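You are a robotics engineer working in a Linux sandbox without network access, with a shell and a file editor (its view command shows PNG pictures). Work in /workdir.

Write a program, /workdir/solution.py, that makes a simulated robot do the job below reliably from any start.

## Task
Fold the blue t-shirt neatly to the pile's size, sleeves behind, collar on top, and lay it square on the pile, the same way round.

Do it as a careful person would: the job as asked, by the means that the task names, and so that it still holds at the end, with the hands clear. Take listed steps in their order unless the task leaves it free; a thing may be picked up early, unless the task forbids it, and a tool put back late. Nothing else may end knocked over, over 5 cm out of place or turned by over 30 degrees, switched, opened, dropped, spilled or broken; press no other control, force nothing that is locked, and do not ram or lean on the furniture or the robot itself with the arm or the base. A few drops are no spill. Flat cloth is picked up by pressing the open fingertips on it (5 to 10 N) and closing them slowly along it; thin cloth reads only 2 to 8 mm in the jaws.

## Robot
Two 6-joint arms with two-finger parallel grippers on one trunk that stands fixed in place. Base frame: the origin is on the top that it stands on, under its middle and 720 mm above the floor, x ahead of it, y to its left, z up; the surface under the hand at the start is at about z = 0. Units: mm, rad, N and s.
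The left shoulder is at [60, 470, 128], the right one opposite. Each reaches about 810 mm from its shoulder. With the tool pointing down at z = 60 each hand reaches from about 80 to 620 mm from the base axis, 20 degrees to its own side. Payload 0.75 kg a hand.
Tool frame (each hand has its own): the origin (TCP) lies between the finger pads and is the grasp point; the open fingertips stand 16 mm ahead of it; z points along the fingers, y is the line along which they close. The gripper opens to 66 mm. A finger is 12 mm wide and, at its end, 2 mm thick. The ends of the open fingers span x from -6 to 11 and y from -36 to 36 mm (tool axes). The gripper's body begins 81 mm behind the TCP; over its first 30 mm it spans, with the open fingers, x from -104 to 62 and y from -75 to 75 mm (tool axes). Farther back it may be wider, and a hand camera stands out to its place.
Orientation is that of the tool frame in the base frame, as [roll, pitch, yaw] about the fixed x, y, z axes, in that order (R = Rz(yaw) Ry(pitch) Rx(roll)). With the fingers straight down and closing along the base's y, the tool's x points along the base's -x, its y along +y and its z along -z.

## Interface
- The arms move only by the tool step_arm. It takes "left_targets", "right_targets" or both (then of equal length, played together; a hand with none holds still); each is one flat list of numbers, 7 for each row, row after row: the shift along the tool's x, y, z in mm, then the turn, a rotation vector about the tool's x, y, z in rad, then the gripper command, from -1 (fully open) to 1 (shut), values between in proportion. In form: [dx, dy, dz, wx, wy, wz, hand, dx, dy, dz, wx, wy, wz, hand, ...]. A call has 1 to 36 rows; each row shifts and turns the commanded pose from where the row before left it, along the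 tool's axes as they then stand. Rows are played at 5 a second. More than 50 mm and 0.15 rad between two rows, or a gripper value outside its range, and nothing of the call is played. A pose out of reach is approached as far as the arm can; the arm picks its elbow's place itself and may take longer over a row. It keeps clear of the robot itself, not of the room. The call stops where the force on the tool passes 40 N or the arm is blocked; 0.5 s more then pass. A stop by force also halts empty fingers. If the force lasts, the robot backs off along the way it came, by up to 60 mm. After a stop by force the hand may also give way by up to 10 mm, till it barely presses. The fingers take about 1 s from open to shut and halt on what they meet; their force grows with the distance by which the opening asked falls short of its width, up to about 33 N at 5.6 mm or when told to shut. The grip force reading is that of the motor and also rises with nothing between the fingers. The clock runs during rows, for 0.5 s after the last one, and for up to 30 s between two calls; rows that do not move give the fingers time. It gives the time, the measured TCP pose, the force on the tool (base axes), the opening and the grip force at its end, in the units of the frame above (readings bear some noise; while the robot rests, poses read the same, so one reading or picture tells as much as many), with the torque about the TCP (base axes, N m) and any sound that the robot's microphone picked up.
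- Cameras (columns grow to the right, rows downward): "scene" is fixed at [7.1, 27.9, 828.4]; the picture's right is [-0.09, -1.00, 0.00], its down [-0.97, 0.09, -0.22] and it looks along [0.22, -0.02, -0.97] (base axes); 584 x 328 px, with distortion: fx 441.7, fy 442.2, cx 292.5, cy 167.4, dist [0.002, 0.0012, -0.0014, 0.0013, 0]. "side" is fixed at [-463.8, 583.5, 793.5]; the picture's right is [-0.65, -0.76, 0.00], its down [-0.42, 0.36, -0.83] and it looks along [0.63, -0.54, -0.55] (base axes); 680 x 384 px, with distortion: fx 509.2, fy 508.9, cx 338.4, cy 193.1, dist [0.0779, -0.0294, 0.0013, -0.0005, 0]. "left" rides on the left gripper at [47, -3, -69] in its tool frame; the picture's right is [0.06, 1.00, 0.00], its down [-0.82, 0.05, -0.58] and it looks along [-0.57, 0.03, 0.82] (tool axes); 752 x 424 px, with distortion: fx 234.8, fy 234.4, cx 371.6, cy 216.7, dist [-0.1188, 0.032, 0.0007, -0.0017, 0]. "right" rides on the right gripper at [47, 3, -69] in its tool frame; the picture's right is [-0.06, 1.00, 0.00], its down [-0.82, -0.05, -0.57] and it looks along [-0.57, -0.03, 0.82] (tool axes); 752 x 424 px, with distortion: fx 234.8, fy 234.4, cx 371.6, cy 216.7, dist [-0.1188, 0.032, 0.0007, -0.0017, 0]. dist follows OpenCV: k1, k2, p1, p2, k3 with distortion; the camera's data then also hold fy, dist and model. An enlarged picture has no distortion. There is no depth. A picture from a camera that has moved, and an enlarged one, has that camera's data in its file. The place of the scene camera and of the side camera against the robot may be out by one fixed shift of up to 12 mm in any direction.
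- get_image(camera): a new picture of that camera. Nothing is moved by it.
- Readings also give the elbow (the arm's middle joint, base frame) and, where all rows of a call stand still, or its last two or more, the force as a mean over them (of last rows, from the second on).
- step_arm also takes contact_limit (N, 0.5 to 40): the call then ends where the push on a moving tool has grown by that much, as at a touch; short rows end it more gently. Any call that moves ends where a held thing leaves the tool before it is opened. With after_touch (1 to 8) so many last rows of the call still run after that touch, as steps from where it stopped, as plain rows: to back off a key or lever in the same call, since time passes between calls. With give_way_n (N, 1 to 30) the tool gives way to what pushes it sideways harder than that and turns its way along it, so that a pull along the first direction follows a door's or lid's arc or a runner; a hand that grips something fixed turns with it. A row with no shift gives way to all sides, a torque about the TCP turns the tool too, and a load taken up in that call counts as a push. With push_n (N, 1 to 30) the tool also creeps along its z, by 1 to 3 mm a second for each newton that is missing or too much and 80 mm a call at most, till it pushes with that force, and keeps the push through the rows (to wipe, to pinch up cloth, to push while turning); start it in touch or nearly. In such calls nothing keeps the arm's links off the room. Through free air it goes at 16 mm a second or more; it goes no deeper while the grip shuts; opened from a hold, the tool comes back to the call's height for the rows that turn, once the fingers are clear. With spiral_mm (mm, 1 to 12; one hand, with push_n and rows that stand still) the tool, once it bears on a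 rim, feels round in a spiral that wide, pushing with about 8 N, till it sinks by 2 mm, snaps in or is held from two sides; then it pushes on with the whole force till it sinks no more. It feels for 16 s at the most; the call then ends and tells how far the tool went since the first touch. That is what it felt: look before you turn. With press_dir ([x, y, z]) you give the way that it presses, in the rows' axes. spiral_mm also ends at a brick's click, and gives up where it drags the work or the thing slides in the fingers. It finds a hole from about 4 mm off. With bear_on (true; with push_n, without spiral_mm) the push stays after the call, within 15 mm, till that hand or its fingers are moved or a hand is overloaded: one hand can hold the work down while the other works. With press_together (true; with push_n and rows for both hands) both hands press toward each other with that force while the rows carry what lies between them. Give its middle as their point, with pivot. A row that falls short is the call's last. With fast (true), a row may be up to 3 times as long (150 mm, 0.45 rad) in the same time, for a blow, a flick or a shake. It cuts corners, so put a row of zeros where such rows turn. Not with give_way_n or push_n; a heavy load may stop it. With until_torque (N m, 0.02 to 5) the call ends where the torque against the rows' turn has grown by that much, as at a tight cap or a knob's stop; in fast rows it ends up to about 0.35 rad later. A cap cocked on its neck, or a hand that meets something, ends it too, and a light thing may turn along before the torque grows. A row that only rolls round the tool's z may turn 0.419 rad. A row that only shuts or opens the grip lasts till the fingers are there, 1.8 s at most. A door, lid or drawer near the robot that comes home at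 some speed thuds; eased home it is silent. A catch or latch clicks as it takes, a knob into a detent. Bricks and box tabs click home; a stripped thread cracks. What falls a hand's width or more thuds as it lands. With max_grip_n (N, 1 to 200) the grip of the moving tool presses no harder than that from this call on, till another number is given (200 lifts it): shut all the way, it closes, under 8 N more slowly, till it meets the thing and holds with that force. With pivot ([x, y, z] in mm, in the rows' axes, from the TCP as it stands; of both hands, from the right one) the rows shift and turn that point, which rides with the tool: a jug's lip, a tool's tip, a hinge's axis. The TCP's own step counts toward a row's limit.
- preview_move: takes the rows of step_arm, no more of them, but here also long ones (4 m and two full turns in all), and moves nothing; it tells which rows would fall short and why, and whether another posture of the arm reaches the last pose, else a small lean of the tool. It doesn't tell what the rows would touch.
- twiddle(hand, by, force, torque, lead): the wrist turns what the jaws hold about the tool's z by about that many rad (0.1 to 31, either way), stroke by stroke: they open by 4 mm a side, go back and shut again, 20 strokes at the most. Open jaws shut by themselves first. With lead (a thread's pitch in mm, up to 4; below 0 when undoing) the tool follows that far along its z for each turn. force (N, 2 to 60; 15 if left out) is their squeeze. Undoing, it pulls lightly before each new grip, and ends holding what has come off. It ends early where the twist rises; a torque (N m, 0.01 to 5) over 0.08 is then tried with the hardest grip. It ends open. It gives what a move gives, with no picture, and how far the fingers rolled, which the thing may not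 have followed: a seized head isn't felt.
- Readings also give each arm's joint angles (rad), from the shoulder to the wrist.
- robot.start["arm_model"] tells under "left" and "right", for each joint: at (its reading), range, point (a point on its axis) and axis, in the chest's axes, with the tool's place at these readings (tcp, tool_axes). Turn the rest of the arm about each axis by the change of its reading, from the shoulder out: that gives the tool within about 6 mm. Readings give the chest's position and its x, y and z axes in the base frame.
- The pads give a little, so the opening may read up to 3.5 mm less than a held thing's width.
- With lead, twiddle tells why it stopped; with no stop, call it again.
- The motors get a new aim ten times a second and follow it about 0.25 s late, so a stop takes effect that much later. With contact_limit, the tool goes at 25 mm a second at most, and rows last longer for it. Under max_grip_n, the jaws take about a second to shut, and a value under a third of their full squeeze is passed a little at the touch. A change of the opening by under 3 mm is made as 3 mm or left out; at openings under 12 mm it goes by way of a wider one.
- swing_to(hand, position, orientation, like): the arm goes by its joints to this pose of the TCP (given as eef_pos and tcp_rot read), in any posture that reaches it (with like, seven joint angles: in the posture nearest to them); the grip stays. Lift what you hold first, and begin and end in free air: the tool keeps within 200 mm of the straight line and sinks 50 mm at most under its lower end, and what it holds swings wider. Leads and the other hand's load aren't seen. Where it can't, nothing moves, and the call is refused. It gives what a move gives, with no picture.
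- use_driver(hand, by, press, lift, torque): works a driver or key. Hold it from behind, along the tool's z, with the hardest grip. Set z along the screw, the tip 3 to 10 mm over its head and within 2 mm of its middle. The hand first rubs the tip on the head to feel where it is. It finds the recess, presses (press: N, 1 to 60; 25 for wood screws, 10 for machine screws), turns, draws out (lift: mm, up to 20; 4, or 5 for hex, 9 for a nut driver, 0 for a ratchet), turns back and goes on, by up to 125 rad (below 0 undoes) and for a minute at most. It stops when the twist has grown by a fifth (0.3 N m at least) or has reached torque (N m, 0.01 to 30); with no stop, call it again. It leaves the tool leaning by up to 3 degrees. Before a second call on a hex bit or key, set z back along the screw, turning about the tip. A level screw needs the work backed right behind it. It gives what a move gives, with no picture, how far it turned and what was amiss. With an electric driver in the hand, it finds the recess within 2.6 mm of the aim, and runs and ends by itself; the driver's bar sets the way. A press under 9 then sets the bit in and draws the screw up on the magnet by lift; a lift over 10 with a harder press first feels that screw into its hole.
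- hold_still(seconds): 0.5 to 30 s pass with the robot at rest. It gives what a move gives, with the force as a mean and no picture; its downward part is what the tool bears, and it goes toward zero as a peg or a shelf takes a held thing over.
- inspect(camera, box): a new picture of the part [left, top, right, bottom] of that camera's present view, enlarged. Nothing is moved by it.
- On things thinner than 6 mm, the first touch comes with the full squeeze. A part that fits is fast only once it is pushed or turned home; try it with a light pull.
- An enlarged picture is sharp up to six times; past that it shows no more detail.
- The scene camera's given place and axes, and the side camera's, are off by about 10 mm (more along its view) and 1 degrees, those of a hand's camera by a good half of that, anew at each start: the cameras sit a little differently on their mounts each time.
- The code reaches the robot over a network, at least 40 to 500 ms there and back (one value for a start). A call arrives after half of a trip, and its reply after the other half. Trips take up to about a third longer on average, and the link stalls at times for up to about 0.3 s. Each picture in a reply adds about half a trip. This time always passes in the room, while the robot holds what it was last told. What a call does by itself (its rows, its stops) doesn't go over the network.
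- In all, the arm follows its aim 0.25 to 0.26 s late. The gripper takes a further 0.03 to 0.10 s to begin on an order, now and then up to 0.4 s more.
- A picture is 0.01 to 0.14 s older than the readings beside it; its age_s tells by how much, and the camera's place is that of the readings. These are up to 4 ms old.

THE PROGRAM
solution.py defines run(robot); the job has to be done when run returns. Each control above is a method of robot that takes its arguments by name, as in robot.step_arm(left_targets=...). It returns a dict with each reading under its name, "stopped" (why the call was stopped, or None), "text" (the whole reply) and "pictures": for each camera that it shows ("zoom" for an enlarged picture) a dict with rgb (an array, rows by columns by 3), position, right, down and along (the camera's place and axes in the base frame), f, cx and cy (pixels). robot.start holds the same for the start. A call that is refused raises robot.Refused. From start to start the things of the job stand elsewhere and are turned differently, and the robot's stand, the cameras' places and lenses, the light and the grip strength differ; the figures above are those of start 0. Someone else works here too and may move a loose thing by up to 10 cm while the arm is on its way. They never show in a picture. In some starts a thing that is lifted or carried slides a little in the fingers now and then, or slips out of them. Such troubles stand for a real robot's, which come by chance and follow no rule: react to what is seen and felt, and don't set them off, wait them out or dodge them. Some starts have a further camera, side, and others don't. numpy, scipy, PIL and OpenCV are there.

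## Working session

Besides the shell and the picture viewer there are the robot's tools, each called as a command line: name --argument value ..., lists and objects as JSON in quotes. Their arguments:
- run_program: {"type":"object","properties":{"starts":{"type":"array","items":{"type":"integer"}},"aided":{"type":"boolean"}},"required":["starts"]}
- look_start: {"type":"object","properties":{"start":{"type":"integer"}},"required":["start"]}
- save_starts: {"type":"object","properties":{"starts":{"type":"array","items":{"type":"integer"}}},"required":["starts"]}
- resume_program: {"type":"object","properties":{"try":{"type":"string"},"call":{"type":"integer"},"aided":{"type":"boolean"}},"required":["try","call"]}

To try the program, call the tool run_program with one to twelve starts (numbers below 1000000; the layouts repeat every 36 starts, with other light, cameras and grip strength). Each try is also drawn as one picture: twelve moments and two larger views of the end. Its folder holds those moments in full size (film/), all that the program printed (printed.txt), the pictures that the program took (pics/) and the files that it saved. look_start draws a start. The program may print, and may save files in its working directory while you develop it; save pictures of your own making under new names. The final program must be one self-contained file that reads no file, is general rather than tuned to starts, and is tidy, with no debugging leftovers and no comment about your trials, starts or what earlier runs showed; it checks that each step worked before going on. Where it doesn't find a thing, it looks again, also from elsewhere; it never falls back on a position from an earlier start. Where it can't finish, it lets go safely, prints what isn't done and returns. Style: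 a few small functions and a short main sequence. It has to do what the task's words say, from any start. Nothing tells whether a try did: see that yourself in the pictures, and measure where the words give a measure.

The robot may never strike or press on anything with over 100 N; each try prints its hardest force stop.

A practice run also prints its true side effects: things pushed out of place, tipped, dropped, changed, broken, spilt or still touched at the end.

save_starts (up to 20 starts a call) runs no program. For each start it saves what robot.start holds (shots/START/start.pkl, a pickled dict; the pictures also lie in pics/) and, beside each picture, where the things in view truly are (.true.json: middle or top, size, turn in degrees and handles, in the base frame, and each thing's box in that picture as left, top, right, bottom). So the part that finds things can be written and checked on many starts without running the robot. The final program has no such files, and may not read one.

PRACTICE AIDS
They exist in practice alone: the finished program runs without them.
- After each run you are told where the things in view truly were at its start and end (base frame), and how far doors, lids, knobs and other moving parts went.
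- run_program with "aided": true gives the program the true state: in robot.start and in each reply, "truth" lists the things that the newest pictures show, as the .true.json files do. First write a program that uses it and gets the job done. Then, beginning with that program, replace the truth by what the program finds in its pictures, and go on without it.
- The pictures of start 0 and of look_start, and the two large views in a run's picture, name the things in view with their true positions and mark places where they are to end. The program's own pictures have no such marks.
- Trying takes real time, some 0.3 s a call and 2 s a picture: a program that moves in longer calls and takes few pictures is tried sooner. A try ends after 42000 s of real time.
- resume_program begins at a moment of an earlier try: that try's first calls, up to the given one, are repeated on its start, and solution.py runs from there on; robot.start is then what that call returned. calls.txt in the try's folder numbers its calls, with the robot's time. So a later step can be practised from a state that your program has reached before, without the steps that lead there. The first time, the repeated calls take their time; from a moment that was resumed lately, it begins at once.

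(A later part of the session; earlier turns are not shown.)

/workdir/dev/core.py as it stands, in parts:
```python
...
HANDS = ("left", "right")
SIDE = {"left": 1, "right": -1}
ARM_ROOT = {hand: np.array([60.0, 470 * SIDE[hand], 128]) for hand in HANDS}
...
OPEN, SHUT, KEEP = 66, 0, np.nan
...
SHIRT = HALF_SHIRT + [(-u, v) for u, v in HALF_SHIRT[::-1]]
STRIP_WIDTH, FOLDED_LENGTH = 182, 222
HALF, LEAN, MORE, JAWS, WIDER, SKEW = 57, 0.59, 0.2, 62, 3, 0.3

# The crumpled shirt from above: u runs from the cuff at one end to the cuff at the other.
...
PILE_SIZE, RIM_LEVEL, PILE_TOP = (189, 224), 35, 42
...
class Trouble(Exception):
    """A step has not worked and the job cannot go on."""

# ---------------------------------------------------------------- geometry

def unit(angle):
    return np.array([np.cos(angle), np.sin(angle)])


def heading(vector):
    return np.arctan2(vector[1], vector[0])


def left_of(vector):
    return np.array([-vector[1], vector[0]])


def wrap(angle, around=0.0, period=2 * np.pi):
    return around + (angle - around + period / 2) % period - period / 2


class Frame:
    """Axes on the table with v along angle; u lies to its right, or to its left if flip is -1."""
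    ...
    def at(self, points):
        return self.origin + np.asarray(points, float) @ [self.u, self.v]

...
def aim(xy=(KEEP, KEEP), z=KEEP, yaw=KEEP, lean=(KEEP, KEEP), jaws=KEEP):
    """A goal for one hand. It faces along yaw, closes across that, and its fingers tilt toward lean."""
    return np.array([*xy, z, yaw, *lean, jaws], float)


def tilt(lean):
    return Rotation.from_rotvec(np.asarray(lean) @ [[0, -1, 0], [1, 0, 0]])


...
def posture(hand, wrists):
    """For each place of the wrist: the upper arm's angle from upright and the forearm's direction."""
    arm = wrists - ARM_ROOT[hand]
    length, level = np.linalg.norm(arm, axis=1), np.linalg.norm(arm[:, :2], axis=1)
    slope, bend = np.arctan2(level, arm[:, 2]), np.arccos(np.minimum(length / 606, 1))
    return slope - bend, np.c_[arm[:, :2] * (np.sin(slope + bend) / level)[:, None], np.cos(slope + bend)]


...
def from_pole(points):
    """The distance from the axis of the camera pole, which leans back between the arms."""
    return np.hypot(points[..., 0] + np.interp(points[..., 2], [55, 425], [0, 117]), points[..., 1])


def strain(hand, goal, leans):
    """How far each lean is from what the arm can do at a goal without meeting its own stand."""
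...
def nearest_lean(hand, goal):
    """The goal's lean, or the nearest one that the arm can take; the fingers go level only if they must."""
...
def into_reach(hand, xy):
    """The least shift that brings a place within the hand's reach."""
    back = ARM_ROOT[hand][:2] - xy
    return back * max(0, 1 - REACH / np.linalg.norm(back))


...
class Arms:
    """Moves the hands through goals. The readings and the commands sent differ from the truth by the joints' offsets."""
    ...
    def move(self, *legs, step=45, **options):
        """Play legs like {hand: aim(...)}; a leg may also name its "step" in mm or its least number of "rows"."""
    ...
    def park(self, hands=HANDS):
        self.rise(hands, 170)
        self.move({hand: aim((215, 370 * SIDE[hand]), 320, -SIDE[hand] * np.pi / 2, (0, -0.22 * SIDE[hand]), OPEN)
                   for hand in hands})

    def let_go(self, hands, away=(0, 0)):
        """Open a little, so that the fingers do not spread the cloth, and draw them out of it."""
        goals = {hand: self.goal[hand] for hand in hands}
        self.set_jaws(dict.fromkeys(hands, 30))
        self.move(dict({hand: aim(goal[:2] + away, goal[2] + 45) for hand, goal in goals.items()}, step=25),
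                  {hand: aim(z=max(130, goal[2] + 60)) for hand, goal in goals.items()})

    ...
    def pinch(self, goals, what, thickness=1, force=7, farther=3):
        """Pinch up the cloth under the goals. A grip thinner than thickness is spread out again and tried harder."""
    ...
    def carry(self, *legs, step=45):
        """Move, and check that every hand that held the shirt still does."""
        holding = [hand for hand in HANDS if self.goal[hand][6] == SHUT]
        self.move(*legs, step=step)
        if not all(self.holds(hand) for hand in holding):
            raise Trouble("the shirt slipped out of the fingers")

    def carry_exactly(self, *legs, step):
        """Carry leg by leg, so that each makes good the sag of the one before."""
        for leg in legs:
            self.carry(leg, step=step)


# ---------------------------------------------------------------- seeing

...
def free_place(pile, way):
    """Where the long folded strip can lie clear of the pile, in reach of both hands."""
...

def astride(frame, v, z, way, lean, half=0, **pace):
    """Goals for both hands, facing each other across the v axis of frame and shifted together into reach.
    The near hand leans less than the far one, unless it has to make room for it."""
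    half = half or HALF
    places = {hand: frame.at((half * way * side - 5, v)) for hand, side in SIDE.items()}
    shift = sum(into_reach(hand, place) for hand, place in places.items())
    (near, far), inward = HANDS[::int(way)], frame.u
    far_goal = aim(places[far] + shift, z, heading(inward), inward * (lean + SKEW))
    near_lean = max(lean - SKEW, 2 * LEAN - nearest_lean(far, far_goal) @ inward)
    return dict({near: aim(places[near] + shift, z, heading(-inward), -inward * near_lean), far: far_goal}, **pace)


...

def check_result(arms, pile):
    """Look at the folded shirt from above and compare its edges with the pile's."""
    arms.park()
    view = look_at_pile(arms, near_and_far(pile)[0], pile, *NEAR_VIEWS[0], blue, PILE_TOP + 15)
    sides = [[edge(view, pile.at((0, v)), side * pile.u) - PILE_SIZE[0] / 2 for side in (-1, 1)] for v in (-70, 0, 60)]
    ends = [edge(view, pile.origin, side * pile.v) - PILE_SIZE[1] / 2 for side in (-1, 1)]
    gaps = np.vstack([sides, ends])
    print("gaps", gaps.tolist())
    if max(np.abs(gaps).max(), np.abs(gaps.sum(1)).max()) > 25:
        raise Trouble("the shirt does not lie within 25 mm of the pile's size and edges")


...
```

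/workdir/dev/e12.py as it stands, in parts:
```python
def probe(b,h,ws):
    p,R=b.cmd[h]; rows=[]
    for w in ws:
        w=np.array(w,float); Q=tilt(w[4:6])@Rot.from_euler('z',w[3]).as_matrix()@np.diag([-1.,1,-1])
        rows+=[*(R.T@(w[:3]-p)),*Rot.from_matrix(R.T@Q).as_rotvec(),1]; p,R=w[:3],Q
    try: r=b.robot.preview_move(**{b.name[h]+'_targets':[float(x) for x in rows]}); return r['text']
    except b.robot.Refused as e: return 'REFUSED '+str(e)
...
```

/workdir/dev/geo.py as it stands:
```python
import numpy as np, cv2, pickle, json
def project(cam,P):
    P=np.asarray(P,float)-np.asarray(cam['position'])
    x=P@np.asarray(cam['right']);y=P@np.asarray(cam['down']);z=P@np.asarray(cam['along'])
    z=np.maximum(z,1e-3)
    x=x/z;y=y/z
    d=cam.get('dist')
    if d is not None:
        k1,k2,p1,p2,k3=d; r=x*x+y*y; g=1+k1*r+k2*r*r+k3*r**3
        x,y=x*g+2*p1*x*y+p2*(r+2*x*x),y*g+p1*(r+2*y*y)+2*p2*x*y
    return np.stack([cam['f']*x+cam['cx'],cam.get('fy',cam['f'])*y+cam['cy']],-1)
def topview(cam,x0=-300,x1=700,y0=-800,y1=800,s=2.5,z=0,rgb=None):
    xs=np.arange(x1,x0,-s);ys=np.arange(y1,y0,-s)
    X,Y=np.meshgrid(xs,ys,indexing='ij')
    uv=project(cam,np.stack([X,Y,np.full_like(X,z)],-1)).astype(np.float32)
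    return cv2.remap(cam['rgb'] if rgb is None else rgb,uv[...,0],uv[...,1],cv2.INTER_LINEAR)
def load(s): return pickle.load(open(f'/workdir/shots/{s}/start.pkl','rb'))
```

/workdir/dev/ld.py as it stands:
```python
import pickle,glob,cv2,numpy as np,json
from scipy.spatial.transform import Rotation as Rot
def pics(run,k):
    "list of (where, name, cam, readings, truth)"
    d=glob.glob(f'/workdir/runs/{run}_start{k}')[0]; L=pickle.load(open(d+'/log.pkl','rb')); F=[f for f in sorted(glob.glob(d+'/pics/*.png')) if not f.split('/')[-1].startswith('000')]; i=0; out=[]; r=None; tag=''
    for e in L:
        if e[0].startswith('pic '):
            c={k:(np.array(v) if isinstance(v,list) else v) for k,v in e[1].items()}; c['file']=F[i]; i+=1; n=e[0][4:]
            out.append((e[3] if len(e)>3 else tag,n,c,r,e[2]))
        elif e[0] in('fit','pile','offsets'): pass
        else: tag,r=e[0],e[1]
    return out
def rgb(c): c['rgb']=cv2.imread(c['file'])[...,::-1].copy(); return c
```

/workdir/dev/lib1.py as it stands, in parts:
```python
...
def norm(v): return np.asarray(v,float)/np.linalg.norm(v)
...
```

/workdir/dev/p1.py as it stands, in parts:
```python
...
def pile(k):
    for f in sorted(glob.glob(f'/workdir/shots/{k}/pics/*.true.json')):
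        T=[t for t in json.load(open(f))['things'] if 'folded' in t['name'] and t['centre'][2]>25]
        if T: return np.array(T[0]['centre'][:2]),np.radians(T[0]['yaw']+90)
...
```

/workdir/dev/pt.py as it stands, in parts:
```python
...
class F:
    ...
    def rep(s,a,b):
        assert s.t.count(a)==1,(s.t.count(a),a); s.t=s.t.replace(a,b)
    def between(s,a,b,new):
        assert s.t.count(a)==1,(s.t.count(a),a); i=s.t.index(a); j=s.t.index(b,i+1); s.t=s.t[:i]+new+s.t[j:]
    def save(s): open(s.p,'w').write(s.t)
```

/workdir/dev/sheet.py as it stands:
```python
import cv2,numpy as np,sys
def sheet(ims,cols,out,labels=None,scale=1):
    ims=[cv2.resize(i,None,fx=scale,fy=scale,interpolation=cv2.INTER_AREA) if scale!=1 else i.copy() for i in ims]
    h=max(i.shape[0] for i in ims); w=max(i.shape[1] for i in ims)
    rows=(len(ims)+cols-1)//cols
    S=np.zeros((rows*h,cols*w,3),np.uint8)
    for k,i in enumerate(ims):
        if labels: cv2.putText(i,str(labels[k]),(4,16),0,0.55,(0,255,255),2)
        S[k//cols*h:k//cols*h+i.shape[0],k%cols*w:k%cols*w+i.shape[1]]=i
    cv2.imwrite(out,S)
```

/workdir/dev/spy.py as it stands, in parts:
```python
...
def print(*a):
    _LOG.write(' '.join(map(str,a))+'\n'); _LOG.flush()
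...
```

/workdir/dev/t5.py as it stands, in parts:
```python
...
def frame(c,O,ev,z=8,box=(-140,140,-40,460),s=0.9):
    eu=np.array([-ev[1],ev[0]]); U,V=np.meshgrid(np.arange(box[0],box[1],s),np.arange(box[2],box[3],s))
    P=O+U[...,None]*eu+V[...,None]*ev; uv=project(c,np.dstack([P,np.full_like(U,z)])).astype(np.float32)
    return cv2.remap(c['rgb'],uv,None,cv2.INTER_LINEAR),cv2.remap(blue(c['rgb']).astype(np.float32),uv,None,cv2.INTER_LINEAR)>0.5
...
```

View /workdir/view/a.png

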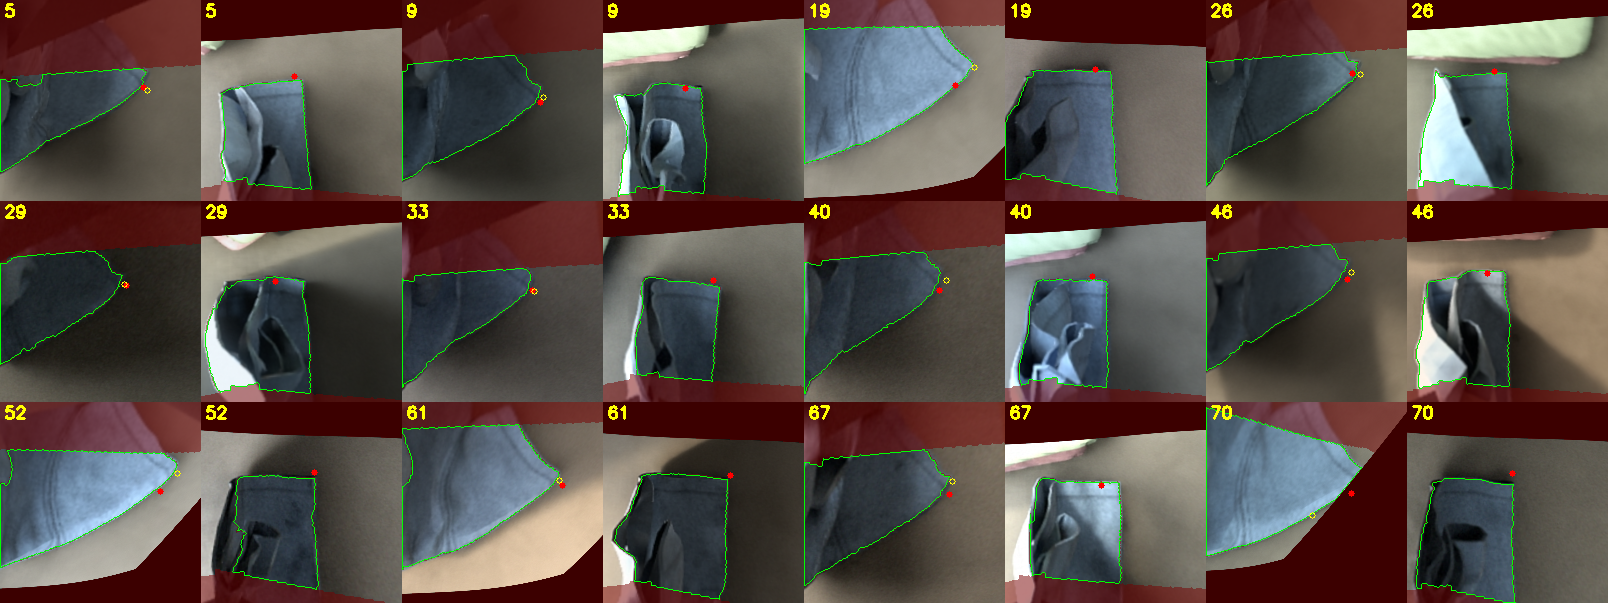

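```bash
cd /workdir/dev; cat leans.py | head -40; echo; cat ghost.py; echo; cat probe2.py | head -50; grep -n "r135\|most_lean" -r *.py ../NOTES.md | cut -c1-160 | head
```

```text
_cmd=Arms.command
def _c2(s,h,g):
    if 'lay_on_pile' in _where():
        l=nearest_lean(h,g); f=unit(g[3]); _G.setdefault('L',{}).setdefault(h,[]).append((*g[:3],l@f,l@left_of(f),strain(h,g,l[None])[0]))
    return _cmd(s,h,g)
Arms.command=_c2
def _finish(s):
    _pickle.dump(_G['L'],open('leans.pkl','wb'))

def _setup(s):
    _G['ghost']=True; Arms.holds=lambda a,h:True
    def pinch(a,goals,what,*k):
        T=_shirt()
        if T and 'cuff' in what:
            A,B=np.array(T['own_corners'][2:])[:,:2]; H=Frame(A,heading(B-A)+np.pi/2); print('  CUFFS',*[min((H.inside(g[:2])-c.point for c in CUFFS),key=np.linalg.norm) for g in sorted(goals.values(),key=lambda g:H.inside(g[:2])[0])])
        _G['floor']=105; L={h:levelled(h,g) for h,g in goals.items()}; print('  LEVEL',what,[int(np.degrees(wrap(L[h][3]-goals[h][3]))) for h in L]); a.move({h:np.r_[g[:6],SHUT] for h,g in L.items()})
    Arms.pinch=pinch
    tp=tool_pose
    def floor(h,g):
        g=g.copy()
        if np.abs(_G['P'].inside(g[:2])).max()>125 if 'P' in _G else True: g[2]=max(g[2],_G.get('floor',0))
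        return tp(h,g)
    globals()['tool_pose']=floor
    _hook('fit',lambda r,v,o,f,*a:(f,1) if o is SHIRT else None)
    _hook('find_pile',lambda r,*a:_G.__setitem__('P',r))

import pickle,time
def run(robot):
    arms=Arms(robot); arms.park(); h='right'; arms.move({h:aim((170,-200),200,np.pi/2,(0,.3),30)})
    rng=np.random.default_rng(int(abs(sum(robot.start['left_eef_pos']))*10)); out=[]; t0=time.time()
    while len(out)<500 and time.time()-t0<300:
        o=unit(rng.uniform(.4,2.5)); tcp=np.r_[ARM_ROOT[h][:2]+o*rng.uniform(95,215),rng.choice([69,69,90,130,220,260,290])]; yaw=np.pi/2+rng.uniform(-.65,.65); lean=unit(yaw)*rng.uniform(0,.85)+left_of(unit(yaw))*rng.uniform(-.4,.4)
        f=tilt(lean).apply([0,0,-1]); w=tcp-200*f; up,fore=posture(h,w[None])
        if fore[0]@f<np.cos(2.08) or (w-ARM_ROOT[h])[:2]@o<15: continue
        R=orientation(lean,yaw); p0,R0=arms.sent[h]; mid=tcp+(*o*130,10); rows=[*R0.inv().apply(mid-p0),*(R0.inv()*R).as_rotvec(),0,*R.inv().apply(tcp-mid),0,0,0,0]
        out.append((tcp,yaw,lean,robot.preview_move(right_targets=[float(x) for x in rows])['text']))
    pickle.dump(out,open('probe.pkl','wb')); print(len(out))
core.py:165:    most_lean = np.interp(np.linalg.norm(out), [120, 160, 205, 260], [0.05, 0.42, 0.7, 2])
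core.py:167:              200 * (np.cos(2.08) - (forearm * fingers).sum(1)), 200 * (leans @ unit(heading(out)) - most_lean),
core_v1.py:108:    most_lean = np.interp(np.linalg.norm(out), [120, 160, 205, 260], [0.05, 0.42, 0.7, 2])
core_v1.py:110:              200 * (leans @ unit(heading(out)) - most_lean)]
core_v2.py:144:    most_lean = np.interp(np.linalg.norm(out), [120, 160, 205, 260], [0.05, 0.42, 0.7, 2])
core_v2.py:146:              200 * (np.cos(2.08) - (forearm * fingers).sum(1)), 200 * (leans @ unit(heading(out)) - most_lean)]
core_v3.py:144:    most_lean = np.interp(np.linalg.norm(out), [120, 160, 205, 260], [0.05, 0.42, 0.7, 2])
core_v3.py:146:              200 * (np.cos(2.08) - (forearm * fingers).sum(1)), 200 * (leans @ unit(heading(out)) - most_lean)]
core_v4.py:165:    most_lean = np.interp(np.linalg.norm(out), [120, 160, 205, 260], [0.05, 0.42, 0.7, 2])
core_v4.py:167:              200 * (np.cos(2.08) - (forearm * fingers).sum(1)), 200 * (leans @ unit(heading(out)) - most_lean),
```

```bash
cd /workdir/dev; cat > q11.py <<'E'
from off import *
import collections
R=[x for f in glob.glob('/workdir/runs/025_*/probe.pkl') for x in pickle.load(open(f,'rb'))]; h='right'; root=ARM_ROOT[h]; C=collections.defaultdict(list); W=collections.Counter()
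for tcp,yaw,lean,text in R:
    T=tilt(lean); w=tcp+T.apply((0,0,200)); b=tcp+T.apply((*37*unit(yaw),56)); bul=np.linalg.norm(b-(*root[:2],61))
    if bul<175: continue
    r=np.linalg.norm((w-root)[:2]); ok='every row' in text; C[(int(min(r,99)//15*15),int(tcp[2]>200))].append(ok)
    if not ok: W[text[-230:]]+=1
for k in sorted(C): print(k,len(C[k]),'%.2f'%np.mean(C[k]))
for t,n in W.most_common(5): print(n,t)
E
python3 q11.py
```

```text
(15, 0) 4 0.50
(15, 1) 18 1.00
(30, 0) 18 0.83
(30, 1) 39 0.97
(45, 0) 42 0.76
(45, 1) 73 0.96
(60, 0) 73 0.88
(60, 1) 106 0.94
(75, 0) 105 0.85
(75, 1) 132 0.95
(90, 0) 956 0.95
(90, 1) 908 0.94
3 right hand would fall short: row 2 (row 2: joint 1 at its end (1 is at the shoulder); short by 54.0 mm and 0.0 rad; another posture of the arm reaches the last pose)
3 right hand would fall short: row 2 (row 2: joint 1 at its end (1 is at the shoulder); short by 5.0 mm and 0.0 rad; another posture of the arm reaches the last pose)
2 right hand would fall short: row 2 (row 2: joint 1 at its end (1 is at the shoulder); short by 9.0 mm and 0.0 rad; another posture of the arm reaches the last pose)
2  fall short: row 2 (row 2: joint 1 at its end (1 is at the shoulder); short by 9.0 mm and 0.0 rad; no clear posture reaches the last pose from here; it does with the tool turned by [-0.052, -0.209, -0.157] rad about the base axes)
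2 right hand would fall short: row 2 (row 2: joint 1 at its end (1 is at the shoulder); short by 41.0 mm and 0.0 rad; another posture of the arm reaches the last pose)
```

```bash
cd /workdir/dev; python3 - <<'E'
from pt import F
f=F('core.py')
f.rep('''STRIP_WIDTH, FOLDED_LENGTH = 182, 222
HALF, LEAN, MORE, JAWS, WIDER, SKEW = 57, 0.59, 0.2, 62, 3, 0.3
''','''STRIP_WIDTH, STRIP_LENGTH, FOLDED_LENGTH = 182, 422, 229
''')
f.between('def astride(','def check_result(','''def astride(frame, v, z, way, lifted=0.0, jaws=KEEP, **pace):
    """Goals for both hands, facing each other across the v axis of frame and shifted together into reach.
    The hand on the pile's side leans less, unless it has to make room for the other. As the strip is
    lifted (0 to 1), both lean farther inward, which keeps its sides from swinging open."""
    near, far = HANDS[::int(way)]
    places = {near: frame.at((57 + 3 * lifted, v)), far: frame.at((-57 - 3 * lifted, v))}
    shift = sum(into_reach(hand, place) for hand, place in places.items())
    far_goal = aim(places[far] + shift, z, heading(frame.u), frame.u * (0.89 + 0.2 * lifted), jaws)
    near_lean = max(0.29 + 0.2 * lifted, 1.18 - nearest_lean(far, far_goal) @ frame.u)
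    return dict({near: aim(places[near] + shift, z, heading(-frame.u), -frame.u * near_lean, jaws), far: far_goal}, **pace)


def lay_on_pile(arms, fold, pile):
    """Lift the strip across its middle, so that it hangs doubled, and lay it down from the collar on."""
    way = -np.sign(pile.v[0])
    fold = Frame(fold.at((-4, 0)), fold.angle)
    arms.move(astride(fold, 0, 200, way), astride(fold, 0, 80, way))
    arms.pinch(astride(fold, 0, 45, way, jaws=62), "the strip", thickness=3.9, force=9, farther=0)
    first, last = fold.at((0, 110 if way < 0 else 0)), pile.at((0, 162))
    high, turn = PILE_TOP + FOLDED_LENGTH + 22, wrap(pile.angle - fold.angle)
    arms.carry(astride(fold, 10, 90, way, step=25),
               *[astride(Frame(first + (last - first) * share, fold.angle + turn * share), 0, high, way, share)
                 for share in np.linspace(0, 1, 5)], step=30)
    for v, z in ((160, 229), (145, 216), (84, 184), (-20, 89), (-78, 41), (-97, 27)):
        arms.carry(astride(pile, v, PILE_TOP + z, way, 1, rows=3), step=25)
    arms.let_go(HANDS, away=-pile.v * 15)


''')
f.between('    def carry_exactly(','\n\n# ------------------------------------------------------------'+'---- seeing','')
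f.save()
E
grep -n "carry_exactly" *.py | grep -v core_v; sed -n '/def carry/,/def project/p' core.py; cat pt.py; cat q5.py | head -30; ls ../shots | wc -l
```

```text
real.py:7:    _hook('carry_exactly',before=lambda *a,**k:_tell('hang',_pile(),('scene','side')),cls=Arms)
spy.py:14:        if f.f_code.co_name not in('move','carry','picture','__init__','<dictcomp>','<listcomp>','_w','<lambda>','fold_shirt','carry_exactly'): n.append(f.f_code.co_name)
    def carry(self, *legs, step=45):
        """Move, and check that every hand that held the shirt still does."""
        holding = [hand for hand in HANDS if self.goal[hand][6] == SHUT]
        self.move(*legs, step=step)
        if not all(self.holds(hand) for hand in holding):
            raise Trouble("the shirt slipped out of the fingers")



# ---------------------------------------------------------------- seeing

def project(camera, points):
"patch helpers"
class F:
    def __init__(s,p): s.p=p; s.t=open(p).read()
    def rep(s,a,b):
        assert s.t.count(a)==1,(s.t.count(a),a); s.t=s.t.replace(a,b)
    def between(s,a,b,new):
        assert s.t.count(a)==1,(s.t.count(a),a); i=s.t.index(a); j=s.t.index(b,i+1); s.t=s.t[:i]+new+s.t[j:]
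    def save(s): open(s.p,'w').write(s.t)
import pickle,sys,numpy as np
L=pickle.load(open('/tmp/leans.pkl','rb')); o=sys.argv[1].rjust(2)
for h,a in L.items():
    a=np.array(a); k=np.argmin(a[:,2]); b=a[k+12:]; j=np.abs(np.diff(b[:,3:5],axis=0)).max()
    o+=' | %s pinch %.2f %5.2f  in %.2f..%.2f side %5.2f..%5.2f jump %.2f strain %.0f'%(h[0],*a[k,3:5],b[:,3].min(),b[:,3].max(),b[:,4].min(),b[:,4].max(),j,a[:,5].max())
print(o)
40
```

```bash
cd /workdir/dev; python3 - <<'E'
from pt import F
f=F('core.py')
f.rep('''            raise Trouble("the shirt slipped out of the fingers")



''','''            raise Trouble("the shirt slipped out of the fingers")


''')
f.save()
E
cat > kc.py <<'E'
"kinematic check of lay_on_pile over all layouts: python3 kc.py [core file] [layouts]"
import sys,json,glob,pickle
exec(open(sys.argv[1] if len(sys.argv)>1 else 'core.py').read())
np.set_printoptions(suppress=True,precision=2,linewidth=200)
def pile(k):
    T=[t for f in glob.glob(f'/workdir/shots/{k}/pics/*.true.json') for t in json.load(open(f))['things'] if 'folded' in t['name']]
    T=sorted(T,key=lambda t:-t['centre'][2])
    if T: return Frame(T[0]['centre'][:2],np.radians(T[0]['yaw']+90))
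    return {33:Frame((81,218),np.radians(152))}.get(k)
class Bot:
    def __init__(s): s.start=s.r={k:v for k,v in pickle.load(open('/workdir/shots/0/start.pkl','rb')).items() if k!='pictures'}; s.r['stopped']=None; s.log={h:[] for h in HANDS}
    def step_arm(s,**a):
        for h in HANDS:
            p=np.array(s.r[h+'_eef_pos'],float); R=Rotation.from_euler('xyz',s.r[h+'_tcp_rot'])
            for r in np.reshape(a.get(h+'_targets',[]),(-1,7)):
                p=p+R.apply(r[:3]); R=R*Rotation.from_rotvec(r[3:6]); s.r[h+'_gripper_width']=max(5,33*(1-r[6])); s.r[h+'_grip_force']=25
                f=R.apply([0,0,1]); w=p-200*f; (up,),(fo,)=posture(h,w[None]); yaw=heading(w-ARM_ROOT[h]); ac=np.r_[left_of(unit(yaw)),0]
                s.log[h].append((*p,r[6],yaw,np.arccos(fo@f),np.arctan2(f@ac,f@np.cross(ac,fo)),np.linalg.norm((w-ARM_ROOT[h])[:2]),np.linalg.norm(w-ARM_ROOT[h]),*f))
            s.r[h+'_eef_pos']=list(p); s.r[h+'_tcp_rot']=list(R.as_euler('xyz'))
        return dict(s.r)
for k in (map(int,sys.argv[2].split(',')) if len(sys.argv)>2 else range(36)):
    P=pile(k)
    if not P: print(k,'no pile'); continue
    way=-np.sign(P.v[0]); b=Bot(); A=Arms(b); A.park(); S=free_place(P,way); b.log={h:[] for h in HANDS}
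    lay_on_pile(A,Frame(S.at((0,223)),S.angle+np.pi),P); o='%2d %s n%3d'%(k,'AB'[int(way>0)],len(b.log['left']))
    for h,sg in zip(HANDS[::int(way)],(-1,1)):
        L=np.array(b.log[h]); i=np.flatnonzero(L[:,3]==1); H=L[i[0]+14:i[-1]]; H=H[np.argmax(H[:,2]>280):]; j=np.flatnonzero(H[:,2]>150)[-1]; inw=np.arctan2(sg*H[:,9:11]@P.u,-H[:,11])[max(0,j-16):j]
        o+=' | pitch %.2f roll %5.2f %5.2f d %.2f yaw d %.2f r %3d far %3d lean %.2f %.2f'%(L[:,5].min(),L[:,6].min(),L[:,6].max(),np.abs(wrap(np.diff(L[:,6]))).max(),np.abs(np.diff(L[:,4])).max(),L[:,7].min(),L[:,8].max(),inw.min(),inw.max())
    print(o,'| miss %d'%np.linalg.norm(into_reach(HANDS[::int(way)][1],P.at((-60,160)))))
E
time python3 kc.py core.py
```

```text
 0 A n 88 | pitch 0.91 roll -0.22  0.62 d 0.06 yaw d 0.17 r 162 far 598 lean 0.44 0.50 | pitch 0.02 roll -2.53  2.90 d 1.20 yaw d 0.04 r 195 far 598 lean 1.04 1.12 | miss 0
 1 A n 87 | pitch 1.14 roll -0.22  0.54 d 0.06 yaw d 0.18 r 131 far 598 lean 0.45 0.49 | pitch 0.32 roll -1.02  1.28 d 0.19 yaw d 0.05 r 198 far 598 lean 1.07 1.11 | miss 0
 2 A n 84 | pitch 1.06 roll -0.22  0.55 d 0.08 yaw d 0.18 r 103 far 598 lean 0.44 0.50 | pitch 0.06 roll -1.05  1.74 d 0.54 yaw d 0.04 r 198 far 598 lean 1.03 1.14 | miss 0
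 3 A n 85 | pitch 0.87 roll -0.24  0.48 d 0.13 yaw d 0.23 r  80 far 574 lean 0.48 0.50 | pitch 0.11 roll -1.76 -0.26 d 0.30 yaw d 0.06 r 198 far 598 lean 1.12 1.60 | miss 0
 4 B n 90 | pitch 0.75 roll -0.65  0.51 d 0.10 yaw d 0.19 r 105 far 598 lean 0.45 0.50 | pitch 0.20 roll -0.26  1.68 d 0.28 yaw d 0.09 r 196 far 588 lean 1.05 1.10 | miss 0
 5 B n100 | pitch 0.95 roll -0.62  0.55 d 0.13 yaw d 0.32 r  77 far 598 lean 0.14 0.49 | pitch 0.29 roll -2.04  0.94 d 0.26 yaw d 0.08 r 195 far 597 lean 0.88 1.07 | miss 0
 6 A n 84 | pitch 0.97 roll -0.22  0.52 d 0.09 yaw d 0.18 r  89 far 598 lean 0.44 0.50 | pitch 0.02 roll -1.03  1.99 d 0.67 yaw d 0.04 r 198 far 598 lean 1.04 1.12 | miss 0
 7 A n 86 | pitch 1.06 roll -0.23  0.51 d 0.07 yaw d 0.17 r 144 far 597 lean 0.45 0.49 | pitch 0.35 roll -1.04  0.90 d 0.14 yaw d 0.04 r 198 far 598 lean 1.05 1.14 | miss 0
 8 A n 90 | pitch 1.12 roll -0.22  0.51 d 0.05 yaw d 0.18 r 147 far 598 lean 0.45 0.49 | pitch 0.41 roll -1.04  1.14 d 0.21 yaw d 0.05 r 198 far 598 lean 1.05 1.11 | miss 0
 9 B n 91 | pitch 0.73 roll -0.65  0.53 d 0.08 yaw d 0.17 r 126 far 598 lean 0.45 0.50 | pitch 0.15 roll -0.34  1.85 d 0.34 yaw d 0.09 r 195 far 579 lean 1.05 1.11 | miss 0
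10 B n 93 | pitch 0.95 roll -0.62  0.44 d 0.09 yaw d 0.25 r  77 far 598 lean 0.16 0.49 | pitch 0.27 roll -0.19  1.20 d 0.19 yaw d 0.07 r 197 far 597 lean 1.07 1.12 | miss 0
11 B n 87 | pitch 0.72 roll -0.36  0.46 d 0.11 yaw d 0.17 r  86 far 598 lean 0.46 0.50 | pitch 0.61 roll  0.23  1.17 d 0.09 yaw d 0.08 r 197 far 597 lean 1.05 1.09 | miss 0
12 A n 81 | pitch 0.65 roll -0.58  0.38 d 0.09 yaw d 0.17 r 118 far 597 lean 0.44 0.50 | pitch 0.48 roll -1.87 -0.26 d 0.15 yaw d 0.07 r 198 far 598 lean 1.11 1.29 | miss 0
13 A n 92 | pitch 0.99 roll -0.22  0.60 d 0.05 yaw d 0.17 r 165 far 598 lean 0.44 0.50 | pitch 0.34 roll -1.01  1.46 d 0.30 yaw d 0.06 r 195 far 598 lean 1.05 1.10 | miss 0
14 A n 85 | pitch 0.96 roll -0.23  0.54 d 0.07 yaw d 0.17 r  93 far 592 lean 0.44 0.50 | pitch 0.19 roll -1.02  1.54 d 0.30 yaw d 0.06 r 198 far 598 lean 1.05 1.10 | miss 0
15 A n 82 | pitch 0.82 roll -0.22  0.48 d 0.08 yaw d 0.18 r  78 far 598 lean 0.43 0.50 | pitch 0.04 roll -2.40 -0.26 d 0.76 yaw d 0.06 r 198 far 598 lean 1.12 1.26 | miss 0
16 A n 88 | pitch 0.57 roll -0.22  0.44 d 0.09 yaw d 0.18 r 122 far 598 lean 0.50 0.50 | pitch 0.07 roll -1.67 -0.26 d 0.46 yaw d 0.05 r 198 far 598 lean 1.11 1.54 | miss 0
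17 A n 89 | pitch 1.10 roll -0.23  0.51 d 0.05 yaw d 0.18 r 158 far 597 lean 0.44 0.49 | pitch 0.45 roll -1.04  1.15 d 0.23 yaw d 0.05 r 198 far 598 lean 1.04 1.10 | miss 0
18 B n 88 | pitch 0.57 roll -0.52  0.53 d 0.08 yaw d 0.18 r 152 far 598 lean 0.44 0.50 | pitch 0.80 roll  0.23  1.16 d 0.07 yaw d 0.09 r 194 far 596 lean 1.03 1.10 | miss 0
19 A n 88 | pitch 0.67 roll -0.50  0.41 d 0.10 yaw d 0.17 r 109 far 588 lean 0.50 0.50 | pitch 0.03 roll -2.86 -0.26 d 2.09 yaw d 0.06 r 198 far 598 lean 1.11 1.69 | miss 6
20 B n 89 | pitch 0.86 roll -0.65  0.44 d 0.16 yaw d 0.33 r  76 far 598 lean 0.42 0.49 | pitch 0.37 roll  0.23  1.21 d 0.13 yaw d 0.07 r 197 far 597 lean 1.05 1.10 | miss 0
21 A n 88 | pitch 0.55 roll -0.23  0.42 d 0.09 yaw d 0.17 r 129 far 598 lean 0.50 0.50 | pitch 0.03 roll -2.88 -0.26 d 2.15 yaw d 0.05 r 198 far 597 lean 1.10 1.63 | miss 30
22 A n 85 | pitch 0.88 roll -0.22  0.52 d 0.07 yaw d 0.18 r  87 far 598 lean 0.44 0.50 | pitch 0.07 roll -1.04  1.85 d 0.65 yaw d 0.05 r 198 far 598 lean 1.04 1.12 | miss 0
23 A n 82 | pitch 0.75 roll -0.76  0.35 d 0.09 yaw d 0.19 r  97 far 565 lean 0.44 0.50 | pitch 0.31 roll -1.86 -0.26 d 0.30 yaw d 0.05 r 198 far 598 lean 1.08 1.14 | miss 0
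24 A n 81 | pitch 0.71 roll -0.24  0.47 d 0.11 yaw d 0.17 r  83 far 583 lean 0.43 0.50 | pitch 0.01 roll -3.06  2.88 d 2.44 yaw d 0.05 r 198 far 598 lean 1.06 1.12 | miss 0
25 A n 89 | pitch 0.97 roll -0.25  0.52 d 0.08 yaw d 0.17 r 130 far 569 lean 0.44 0.49 | pitch 0.47 roll -1.02  1.19 d 0.25 yaw d 0.06 r 198 far 598 lean 1.05 1.10 | miss 0
26 B n 93 | pitch 0.86 roll -0.63  0.54 d 0.07 yaw d 0.17 r 117 far 598 lean 0.46 0.50 | pitch 0.15 roll -0.38  1.82 d 0.33 yaw d 0.08 r 195 far 576 lean 1.04 1.10 | miss 0
27 B n 88 | pitch 0.77 roll -0.65  0.49 d 0.08 yaw d 0.17 r 122 far 598 lean 0.45 0.50 | pitch 0.55 roll  0.23  1.13 d 0.09 yaw d 0.07 r 195 far 596 lean 1.05 1.10 | miss 0
28 B n 98 | pitch 1.14 roll -0.54  0.43 d 0.07 yaw d 0.16 r 123 far 598 lean 0.46 0.50 | pitch 0.02 roll -1.54  1.02 d 0.69 yaw d 0.06 r 196 far 597 lean 1.10 1.31 | miss 0
29 B n 86 | pitch 0.75 roll -0.65  0.44 d 0.12 yaw d 0.23 r  86 far 598 lean 0.44 0.50 | pitch 0.36 roll  0.23  1.31 d 0.12 yaw d 0.07 r 197 far 597 lean 1.04 1.11 | miss 0
30 B n100 | pitch 1.08 roll -0.57  0.44 d 0.07 yaw d 0.17 r  97 far 598 lean 0.32 0.50 | pitch 0.13 roll -2.00  0.99 d 0.32 yaw d 0.07 r 196 far 597 lean 1.11 1.30 | miss 0
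31 B n 89 | pitch 0.76 roll -0.64  0.50 d 0.10 yaw d 0.21 r  94 far 598 lean 0.44 0.50 | pitch 0.25 roll -0.10  1.52 d 0.32 yaw d 0.10 r 196 far 593 lean 1.06 1.11 | miss 0
32 B n 95 | pitch 0.77 roll -0.65  0.53 d 0.09 yaw d 0.18 r 115 far 598 lean 0.44 0.50 | pitch 0.05 roll -2.94  2.94 d 0.91 yaw d 0.10 r 194 far 572 lean 0.99 1.11 | miss 0
33 B n 98 | pitch 0.87 roll -0.64  0.41 d 0.10 yaw d 0.27 r  76 far 598 lean 0.36 0.49 | pitch 0.33 roll -1.89  0.98 d 0.28 yaw d 0.08 r 196 far 598 lean 0.75 1.01 | miss 0
34 A n 88 | pitch 0.69 roll -0.24  0.55 d 0.08 yaw d 0.17 r 144 far 598 lean 0.45 0.50 | pitch 0.02 roll -1.21  2.93 d 2.14 yaw d 0.06 r 195 far 598 lean 1.04 1.11 | miss 0
35 A n 89 | pitch 1.14 roll -0.22  0.53 d 0.06 yaw d 0.18 r 154 far 598 lean 0.45 0.49 | pitch 0.38 roll -1.03  1.24 d 0.22 yaw d 0.05 r 198 far 598 lean 1.05 1.11 | miss 0
real	0m7.064s
user	0m6.203s
sys	0m0.121s
```

```bash
cd /workdir/dev; python3 - <<'E'
from pt import F
f=F('core.py')
f.between('def strain(','def nearest_lean(','''def strain(hand, goal, leans):
    """How far each lean is from what the arm can do at a goal without meeting its own stand.
    A straight wrist, at which the arm may stall, counts a little too."""
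    root = ARM_ROOT[hand]
    wrist, body, bulge = (goal[:3] + tilt(leans).apply((*ahead * unit(goal[3]), up))
                          for ahead, up in ((0, 200), (24, 69), (37, 56)))
    (upper_arm, forearm), fingers = posture(hand, wrist), (goal[:3] - wrist) / 200
    straightness = (forearm * fingers).sum(1)
    excess = [np.linalg.norm(wrist - root, axis=1) - 601,
              300 * (upper_arm - 1.39),
              200 * (np.cos(2.08) - straightness),
              10 * (0.2 + fingers[:, 2] - forearm[:, 2] * straightness),
              45 - ((wrist - root)[:, :2] * (1, -SIDE[hand])).max(1),
              175 - np.linalg.norm(bulge - (*root[:2], 61), axis=1),
              124 - from_pole(body),
              86 - from_pole(wrist - forearm * np.arange(0, 200, 40)[:, None, None]).min(0)]
    return np.maximum(excess, 0).sum(0)


''')
f.save()
E
python3 kc.py core.py
```

```text
 0 A n 85 | pitch 0.91 roll -0.22  0.61 d 0.06 yaw d 0.17 r 162 far 603 lean 0.43 0.49 | pitch 0.19 roll -1.06  0.35 d 0.38 yaw d 0.04 r 195 far 602 lean 1.04 1.12 | miss 0
 1 A n 88 | pitch 1.14 roll -0.22  0.54 d 0.06 yaw d 0.18 r 131 far 603 lean 0.45 0.49 | pitch 0.32 roll -1.02  1.12 d 0.19 yaw d 0.05 r 198 far 602 lean 1.07 1.11 | miss 0
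 2 A n 84 | pitch 1.06 roll -0.22  0.56 d 0.06 yaw d 0.18 r  86 far 602 lean 0.45 0.50 | pitch 0.16 roll -1.05  0.58 d 0.29 yaw d 0.04 r 198 far 602 lean 1.04 1.12 | miss 0
 3 A n 85 | pitch 0.81 roll -0.24  0.48 d 0.11 yaw d 0.21 r  60 far 574 lean 0.48 0.50 | pitch 0.25 roll -1.17 -0.26 d 0.24 yaw d 0.07 r 198 far 602 lean 1.11 1.51 | miss 0
 4 B n 89 | pitch 0.75 roll -0.65  0.49 d 0.10 yaw d 0.19 r 105 far 603 lean 0.45 0.50 | pitch 0.24 roll -0.26  1.08 d 0.28 yaw d 0.09 r 196 far 588 lean 1.02 1.10 | miss 0
 5 B n 99 | pitch 0.95 roll -0.61  0.56 d 0.09 yaw d 0.18 r  45 far 603 lean 0.45 0.49 | pitch 0.35 roll -1.22  0.94 d 0.26 yaw d 0.08 r 195 far 600 lean 0.88 1.07 | miss 0
 6 A n 84 | pitch 0.97 roll -0.22  0.52 d 0.06 yaw d 0.18 r  70 far 602 lean 0.44 0.50 | pitch 0.16 roll -1.05  0.65 d 0.28 yaw d 0.04 r 198 far 602 lean 1.04 1.12 | miss 0
 7 A n 86 | pitch 1.06 roll -0.23  0.51 d 0.07 yaw d 0.17 r 144 far 597 lean 0.45 0.49 | pitch 0.35 roll -1.04  0.90 d 0.13 yaw d 0.04 r 198 far 602 lean 1.05 1.13 | miss 0
 8 A n 89 | pitch 1.12 roll -0.22  0.51 d 0.05 yaw d 0.18 r 147 far 603 lean 0.45 0.49 | pitch 0.41 roll -1.03  1.14 d 0.21 yaw d 0.05 r 198 far 602 lean 1.05 1.11 | miss 0
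 9 B n 91 | pitch 0.73 roll -0.64  0.54 d 0.08 yaw d 0.17 r 128 far 603 lean 0.44 0.50 | pitch 0.19 roll -0.34  1.05 d 0.30 yaw d 0.09 r 195 far 579 lean 0.99 1.11 | miss 0
10 B n 91 | pitch 0.95 roll -0.62  0.44 d 0.13 yaw d 0.24 r  46 far 603 lean 0.43 0.50 | pitch 0.27 roll -0.19  1.05 d 0.21 yaw d 0.07 r 197 far 602 lean 1.04 1.12 | miss 0
11 B n 87 | pitch 0.72 roll -0.36  0.46 d 0.11 yaw d 0.17 r  86 far 603 lean 0.46 0.50 | pitch 0.61 roll  0.23  1.17 d 0.08 yaw d 0.08 r 197 far 601 lean 1.05 1.09 | miss 0
12 A n 81 | pitch 0.65 roll -0.58  0.38 d 0.09 yaw d 0.17 r 118 far 597 lean 0.44 0.50 | pitch 0.50 roll -1.28 -0.26 d 0.12 yaw d 0.06 r 198 far 602 lean 1.11 1.29 | miss 0
13 A n 92 | pitch 0.99 roll -0.22  0.60 d 0.05 yaw d 0.17 r 165 far 603 lean 0.44 0.50 | pitch 0.34 roll -1.02  1.18 d 0.30 yaw d 0.06 r 195 far 602 lean 1.04 1.10 | miss 0
14 A n 85 | pitch 0.96 roll -0.23  0.54 d 0.05 yaw d 0.17 r  85 far 592 lean 0.44 0.50 | pitch 0.24 roll -1.05  1.02 d 0.22 yaw d 0.06 r 198 far 602 lean 1.03 1.10 | miss 0
15 A n 80 | pitch 0.80 roll -0.22  0.48 d 0.07 yaw d 0.18 r  67 far 603 lean 0.43 0.50 | pitch 0.22 roll -1.05 -0.20 d 0.25 yaw d 0.06 r 198 far 602 lean 1.11 1.23 | miss 0
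16 A n 86 | pitch 0.57 roll -0.22  0.44 d 0.09 yaw d 0.18 r 122 far 603 lean 0.49 0.50 | pitch 0.22 roll -1.26 -0.22 d 0.25 yaw d 0.05 r 198 far 602 lean 1.11 1.49 | miss 0
17 A n 88 | pitch 1.10 roll -0.23  0.51 d 0.05 yaw d 0.18 r 157 far 602 lean 0.44 0.49 | pitch 0.45 roll -1.04  1.15 d 0.23 yaw d 0.05 r 198 far 602 lean 1.04 1.10 | miss 0
18 B n 86 | pitch 0.58 roll -0.51  0.54 d 0.09 yaw d 0.18 r 153 far 603 lean 0.44 0.50 | pitch 0.80 roll  0.23  1.16 d 0.07 yaw d 0.09 r 194 far 601 lean 1.03 1.10 | miss 0
19 A n 87 | pitch 0.67 roll -0.50  0.41 d 0.10 yaw d 0.17 r 109 far 588 lean 0.49 0.50 | pitch 0.14 roll -1.30  0.02 d 0.33 yaw d 0.06 r 198 far 602 lean 1.11 1.53 | miss 6
20 B n 88 | pitch 0.86 roll -0.65  0.44 d 0.15 yaw d 0.32 r  62 far 603 lean 0.44 0.50 | pitch 0.47 roll  0.23  1.05 d 0.13 yaw d 0.07 r 197 far 602 lean 1.05 1.10 | miss 0
21 A n 86 | pitch 0.55 roll -0.23  0.42 d 0.09 yaw d 0.17 r 129 far 601 lean 0.50 0.50 | pitch 0.14 roll -1.31 -0.10 d 0.26 yaw d 0.06 r 198 far 602 lean 1.11 1.47 | miss 30
22 A n 84 | pitch 0.88 roll -0.22  0.52 d 0.06 yaw d 0.18 r  84 far 603 lean 0.44 0.50 | pitch 0.16 roll -1.04  0.84 d 0.28 yaw d 0.05 r 198 far 602 lean 1.04 1.12 | miss 0
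23 A n 82 | pitch 0.75 roll -0.76  0.35 d 0.09 yaw d 0.19 r  97 far 565 lean 0.44 0.50 | pitch 0.34 roll -1.17 -0.26 d 0.14 yaw d 0.05 r 198 far 602 lean 1.09 1.12 | miss 0
24 A n 81 | pitch 0.71 roll -0.24  0.47 d 0.11 yaw d 0.17 r  83 far 583 lean 0.43 0.50 | pitch 0.21 roll -1.04  0.16 d 0.24 yaw d 0.05 r 198 far 602 lean 1.04 1.12 | miss 0
25 A n 91 | pitch 0.97 roll -0.25  0.52 d 0.08 yaw d 0.17 r 110 far 569 lean 0.44 0.49 | pitch 0.47 roll -1.05  1.19 d 0.25 yaw d 0.06 r 198 far 602 lean 1.05 1.10 | miss 0
26 B n 93 | pitch 0.87 roll -0.61  0.55 d 0.07 yaw d 0.17 r 122 far 603 lean 0.45 0.49 | pitch 0.21 roll -0.38  1.06 d 0.29 yaw d 0.08 r 195 far 576 lean 1.00 1.10 | miss 0
27 B n 88 | pitch 0.77 roll -0.65  0.50 d 0.08 yaw d 0.17 r 122 far 603 lean 0.45 0.50 | pitch 0.55 roll  0.23  1.13 d 0.09 yaw d 0.07 r 195 far 601 lean 1.05 1.10 | miss 0
28 B n 97 | pitch 1.14 roll -0.54  0.48 d 0.07 yaw d 0.16 r 123 far 603 lean 0.46 0.50 | pitch 0.20 roll -0.87  1.03 d 0.24 yaw d 0.06 r 196 far 602 lean 1.07 1.31 | miss 0
29 B n 87 | pitch 0.75 roll -0.65  0.44 d 0.12 yaw d 0.23 r  86 far 603 lean 0.44 0.50 | pitch 0.36 roll  0.23  1.16 d 0.23 yaw d 0.07 r 197 far 602 lean 1.04 1.09 | miss 0
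30 B n 97 | pitch 1.08 roll -0.57  0.46 d 0.07 yaw d 0.19 r  83 far 602 lean 0.48 0.50 | pitch 0.25 roll -1.10  0.99 d 0.23 yaw d 0.07 r 196 far 600 lean 1.07 1.30 | miss 0
31 B n 88 | pitch 0.76 roll -0.64  0.48 d 0.10 yaw d 0.21 r  94 far 603 lean 0.44 0.50 | pitch 0.26 roll -0.10  1.12 d 0.32 yaw d 0.10 r 196 far 593 lean 1.04 1.11 | miss 0
32 B n 93 | pitch 0.77 roll -0.64  0.54 d 0.09 yaw d 0.18 r 116 far 603 lean 0.44 0.50 | pitch 0.18 roll -0.83  0.98 d 0.32 yaw d 0.10 r 194 far 572 lean 0.99 1.11 | miss 0
33 B n 99 | pitch 0.87 roll -0.64  0.47 d 0.17 yaw d 0.36 r  57 far 603 lean 0.46 0.51 | pitch 0.33 roll -1.17  0.98 d 0.27 yaw d 0.08 r 196 far 600 lean 0.75 0.98 | miss 0
34 A n 87 | pitch 0.69 roll -0.23  0.55 d 0.08 yaw d 0.17 r 144 far 603 lean 0.44 0.50 | pitch 0.18 roll -1.05  0.84 d 0.24 yaw d 0.06 r 195 far 602 lean 1.02 1.11 | miss 0
35 A n 90 | pitch 1.14 roll -0.22  0.53 d 0.05 yaw d 0.18 r 154 far 603 lean 0.45 0.49 | pitch 0.38 roll -1.04  1.17 d 0.22 yaw d 0.05 r 198 far 602 lean 1.05 1.11 | miss 0
```

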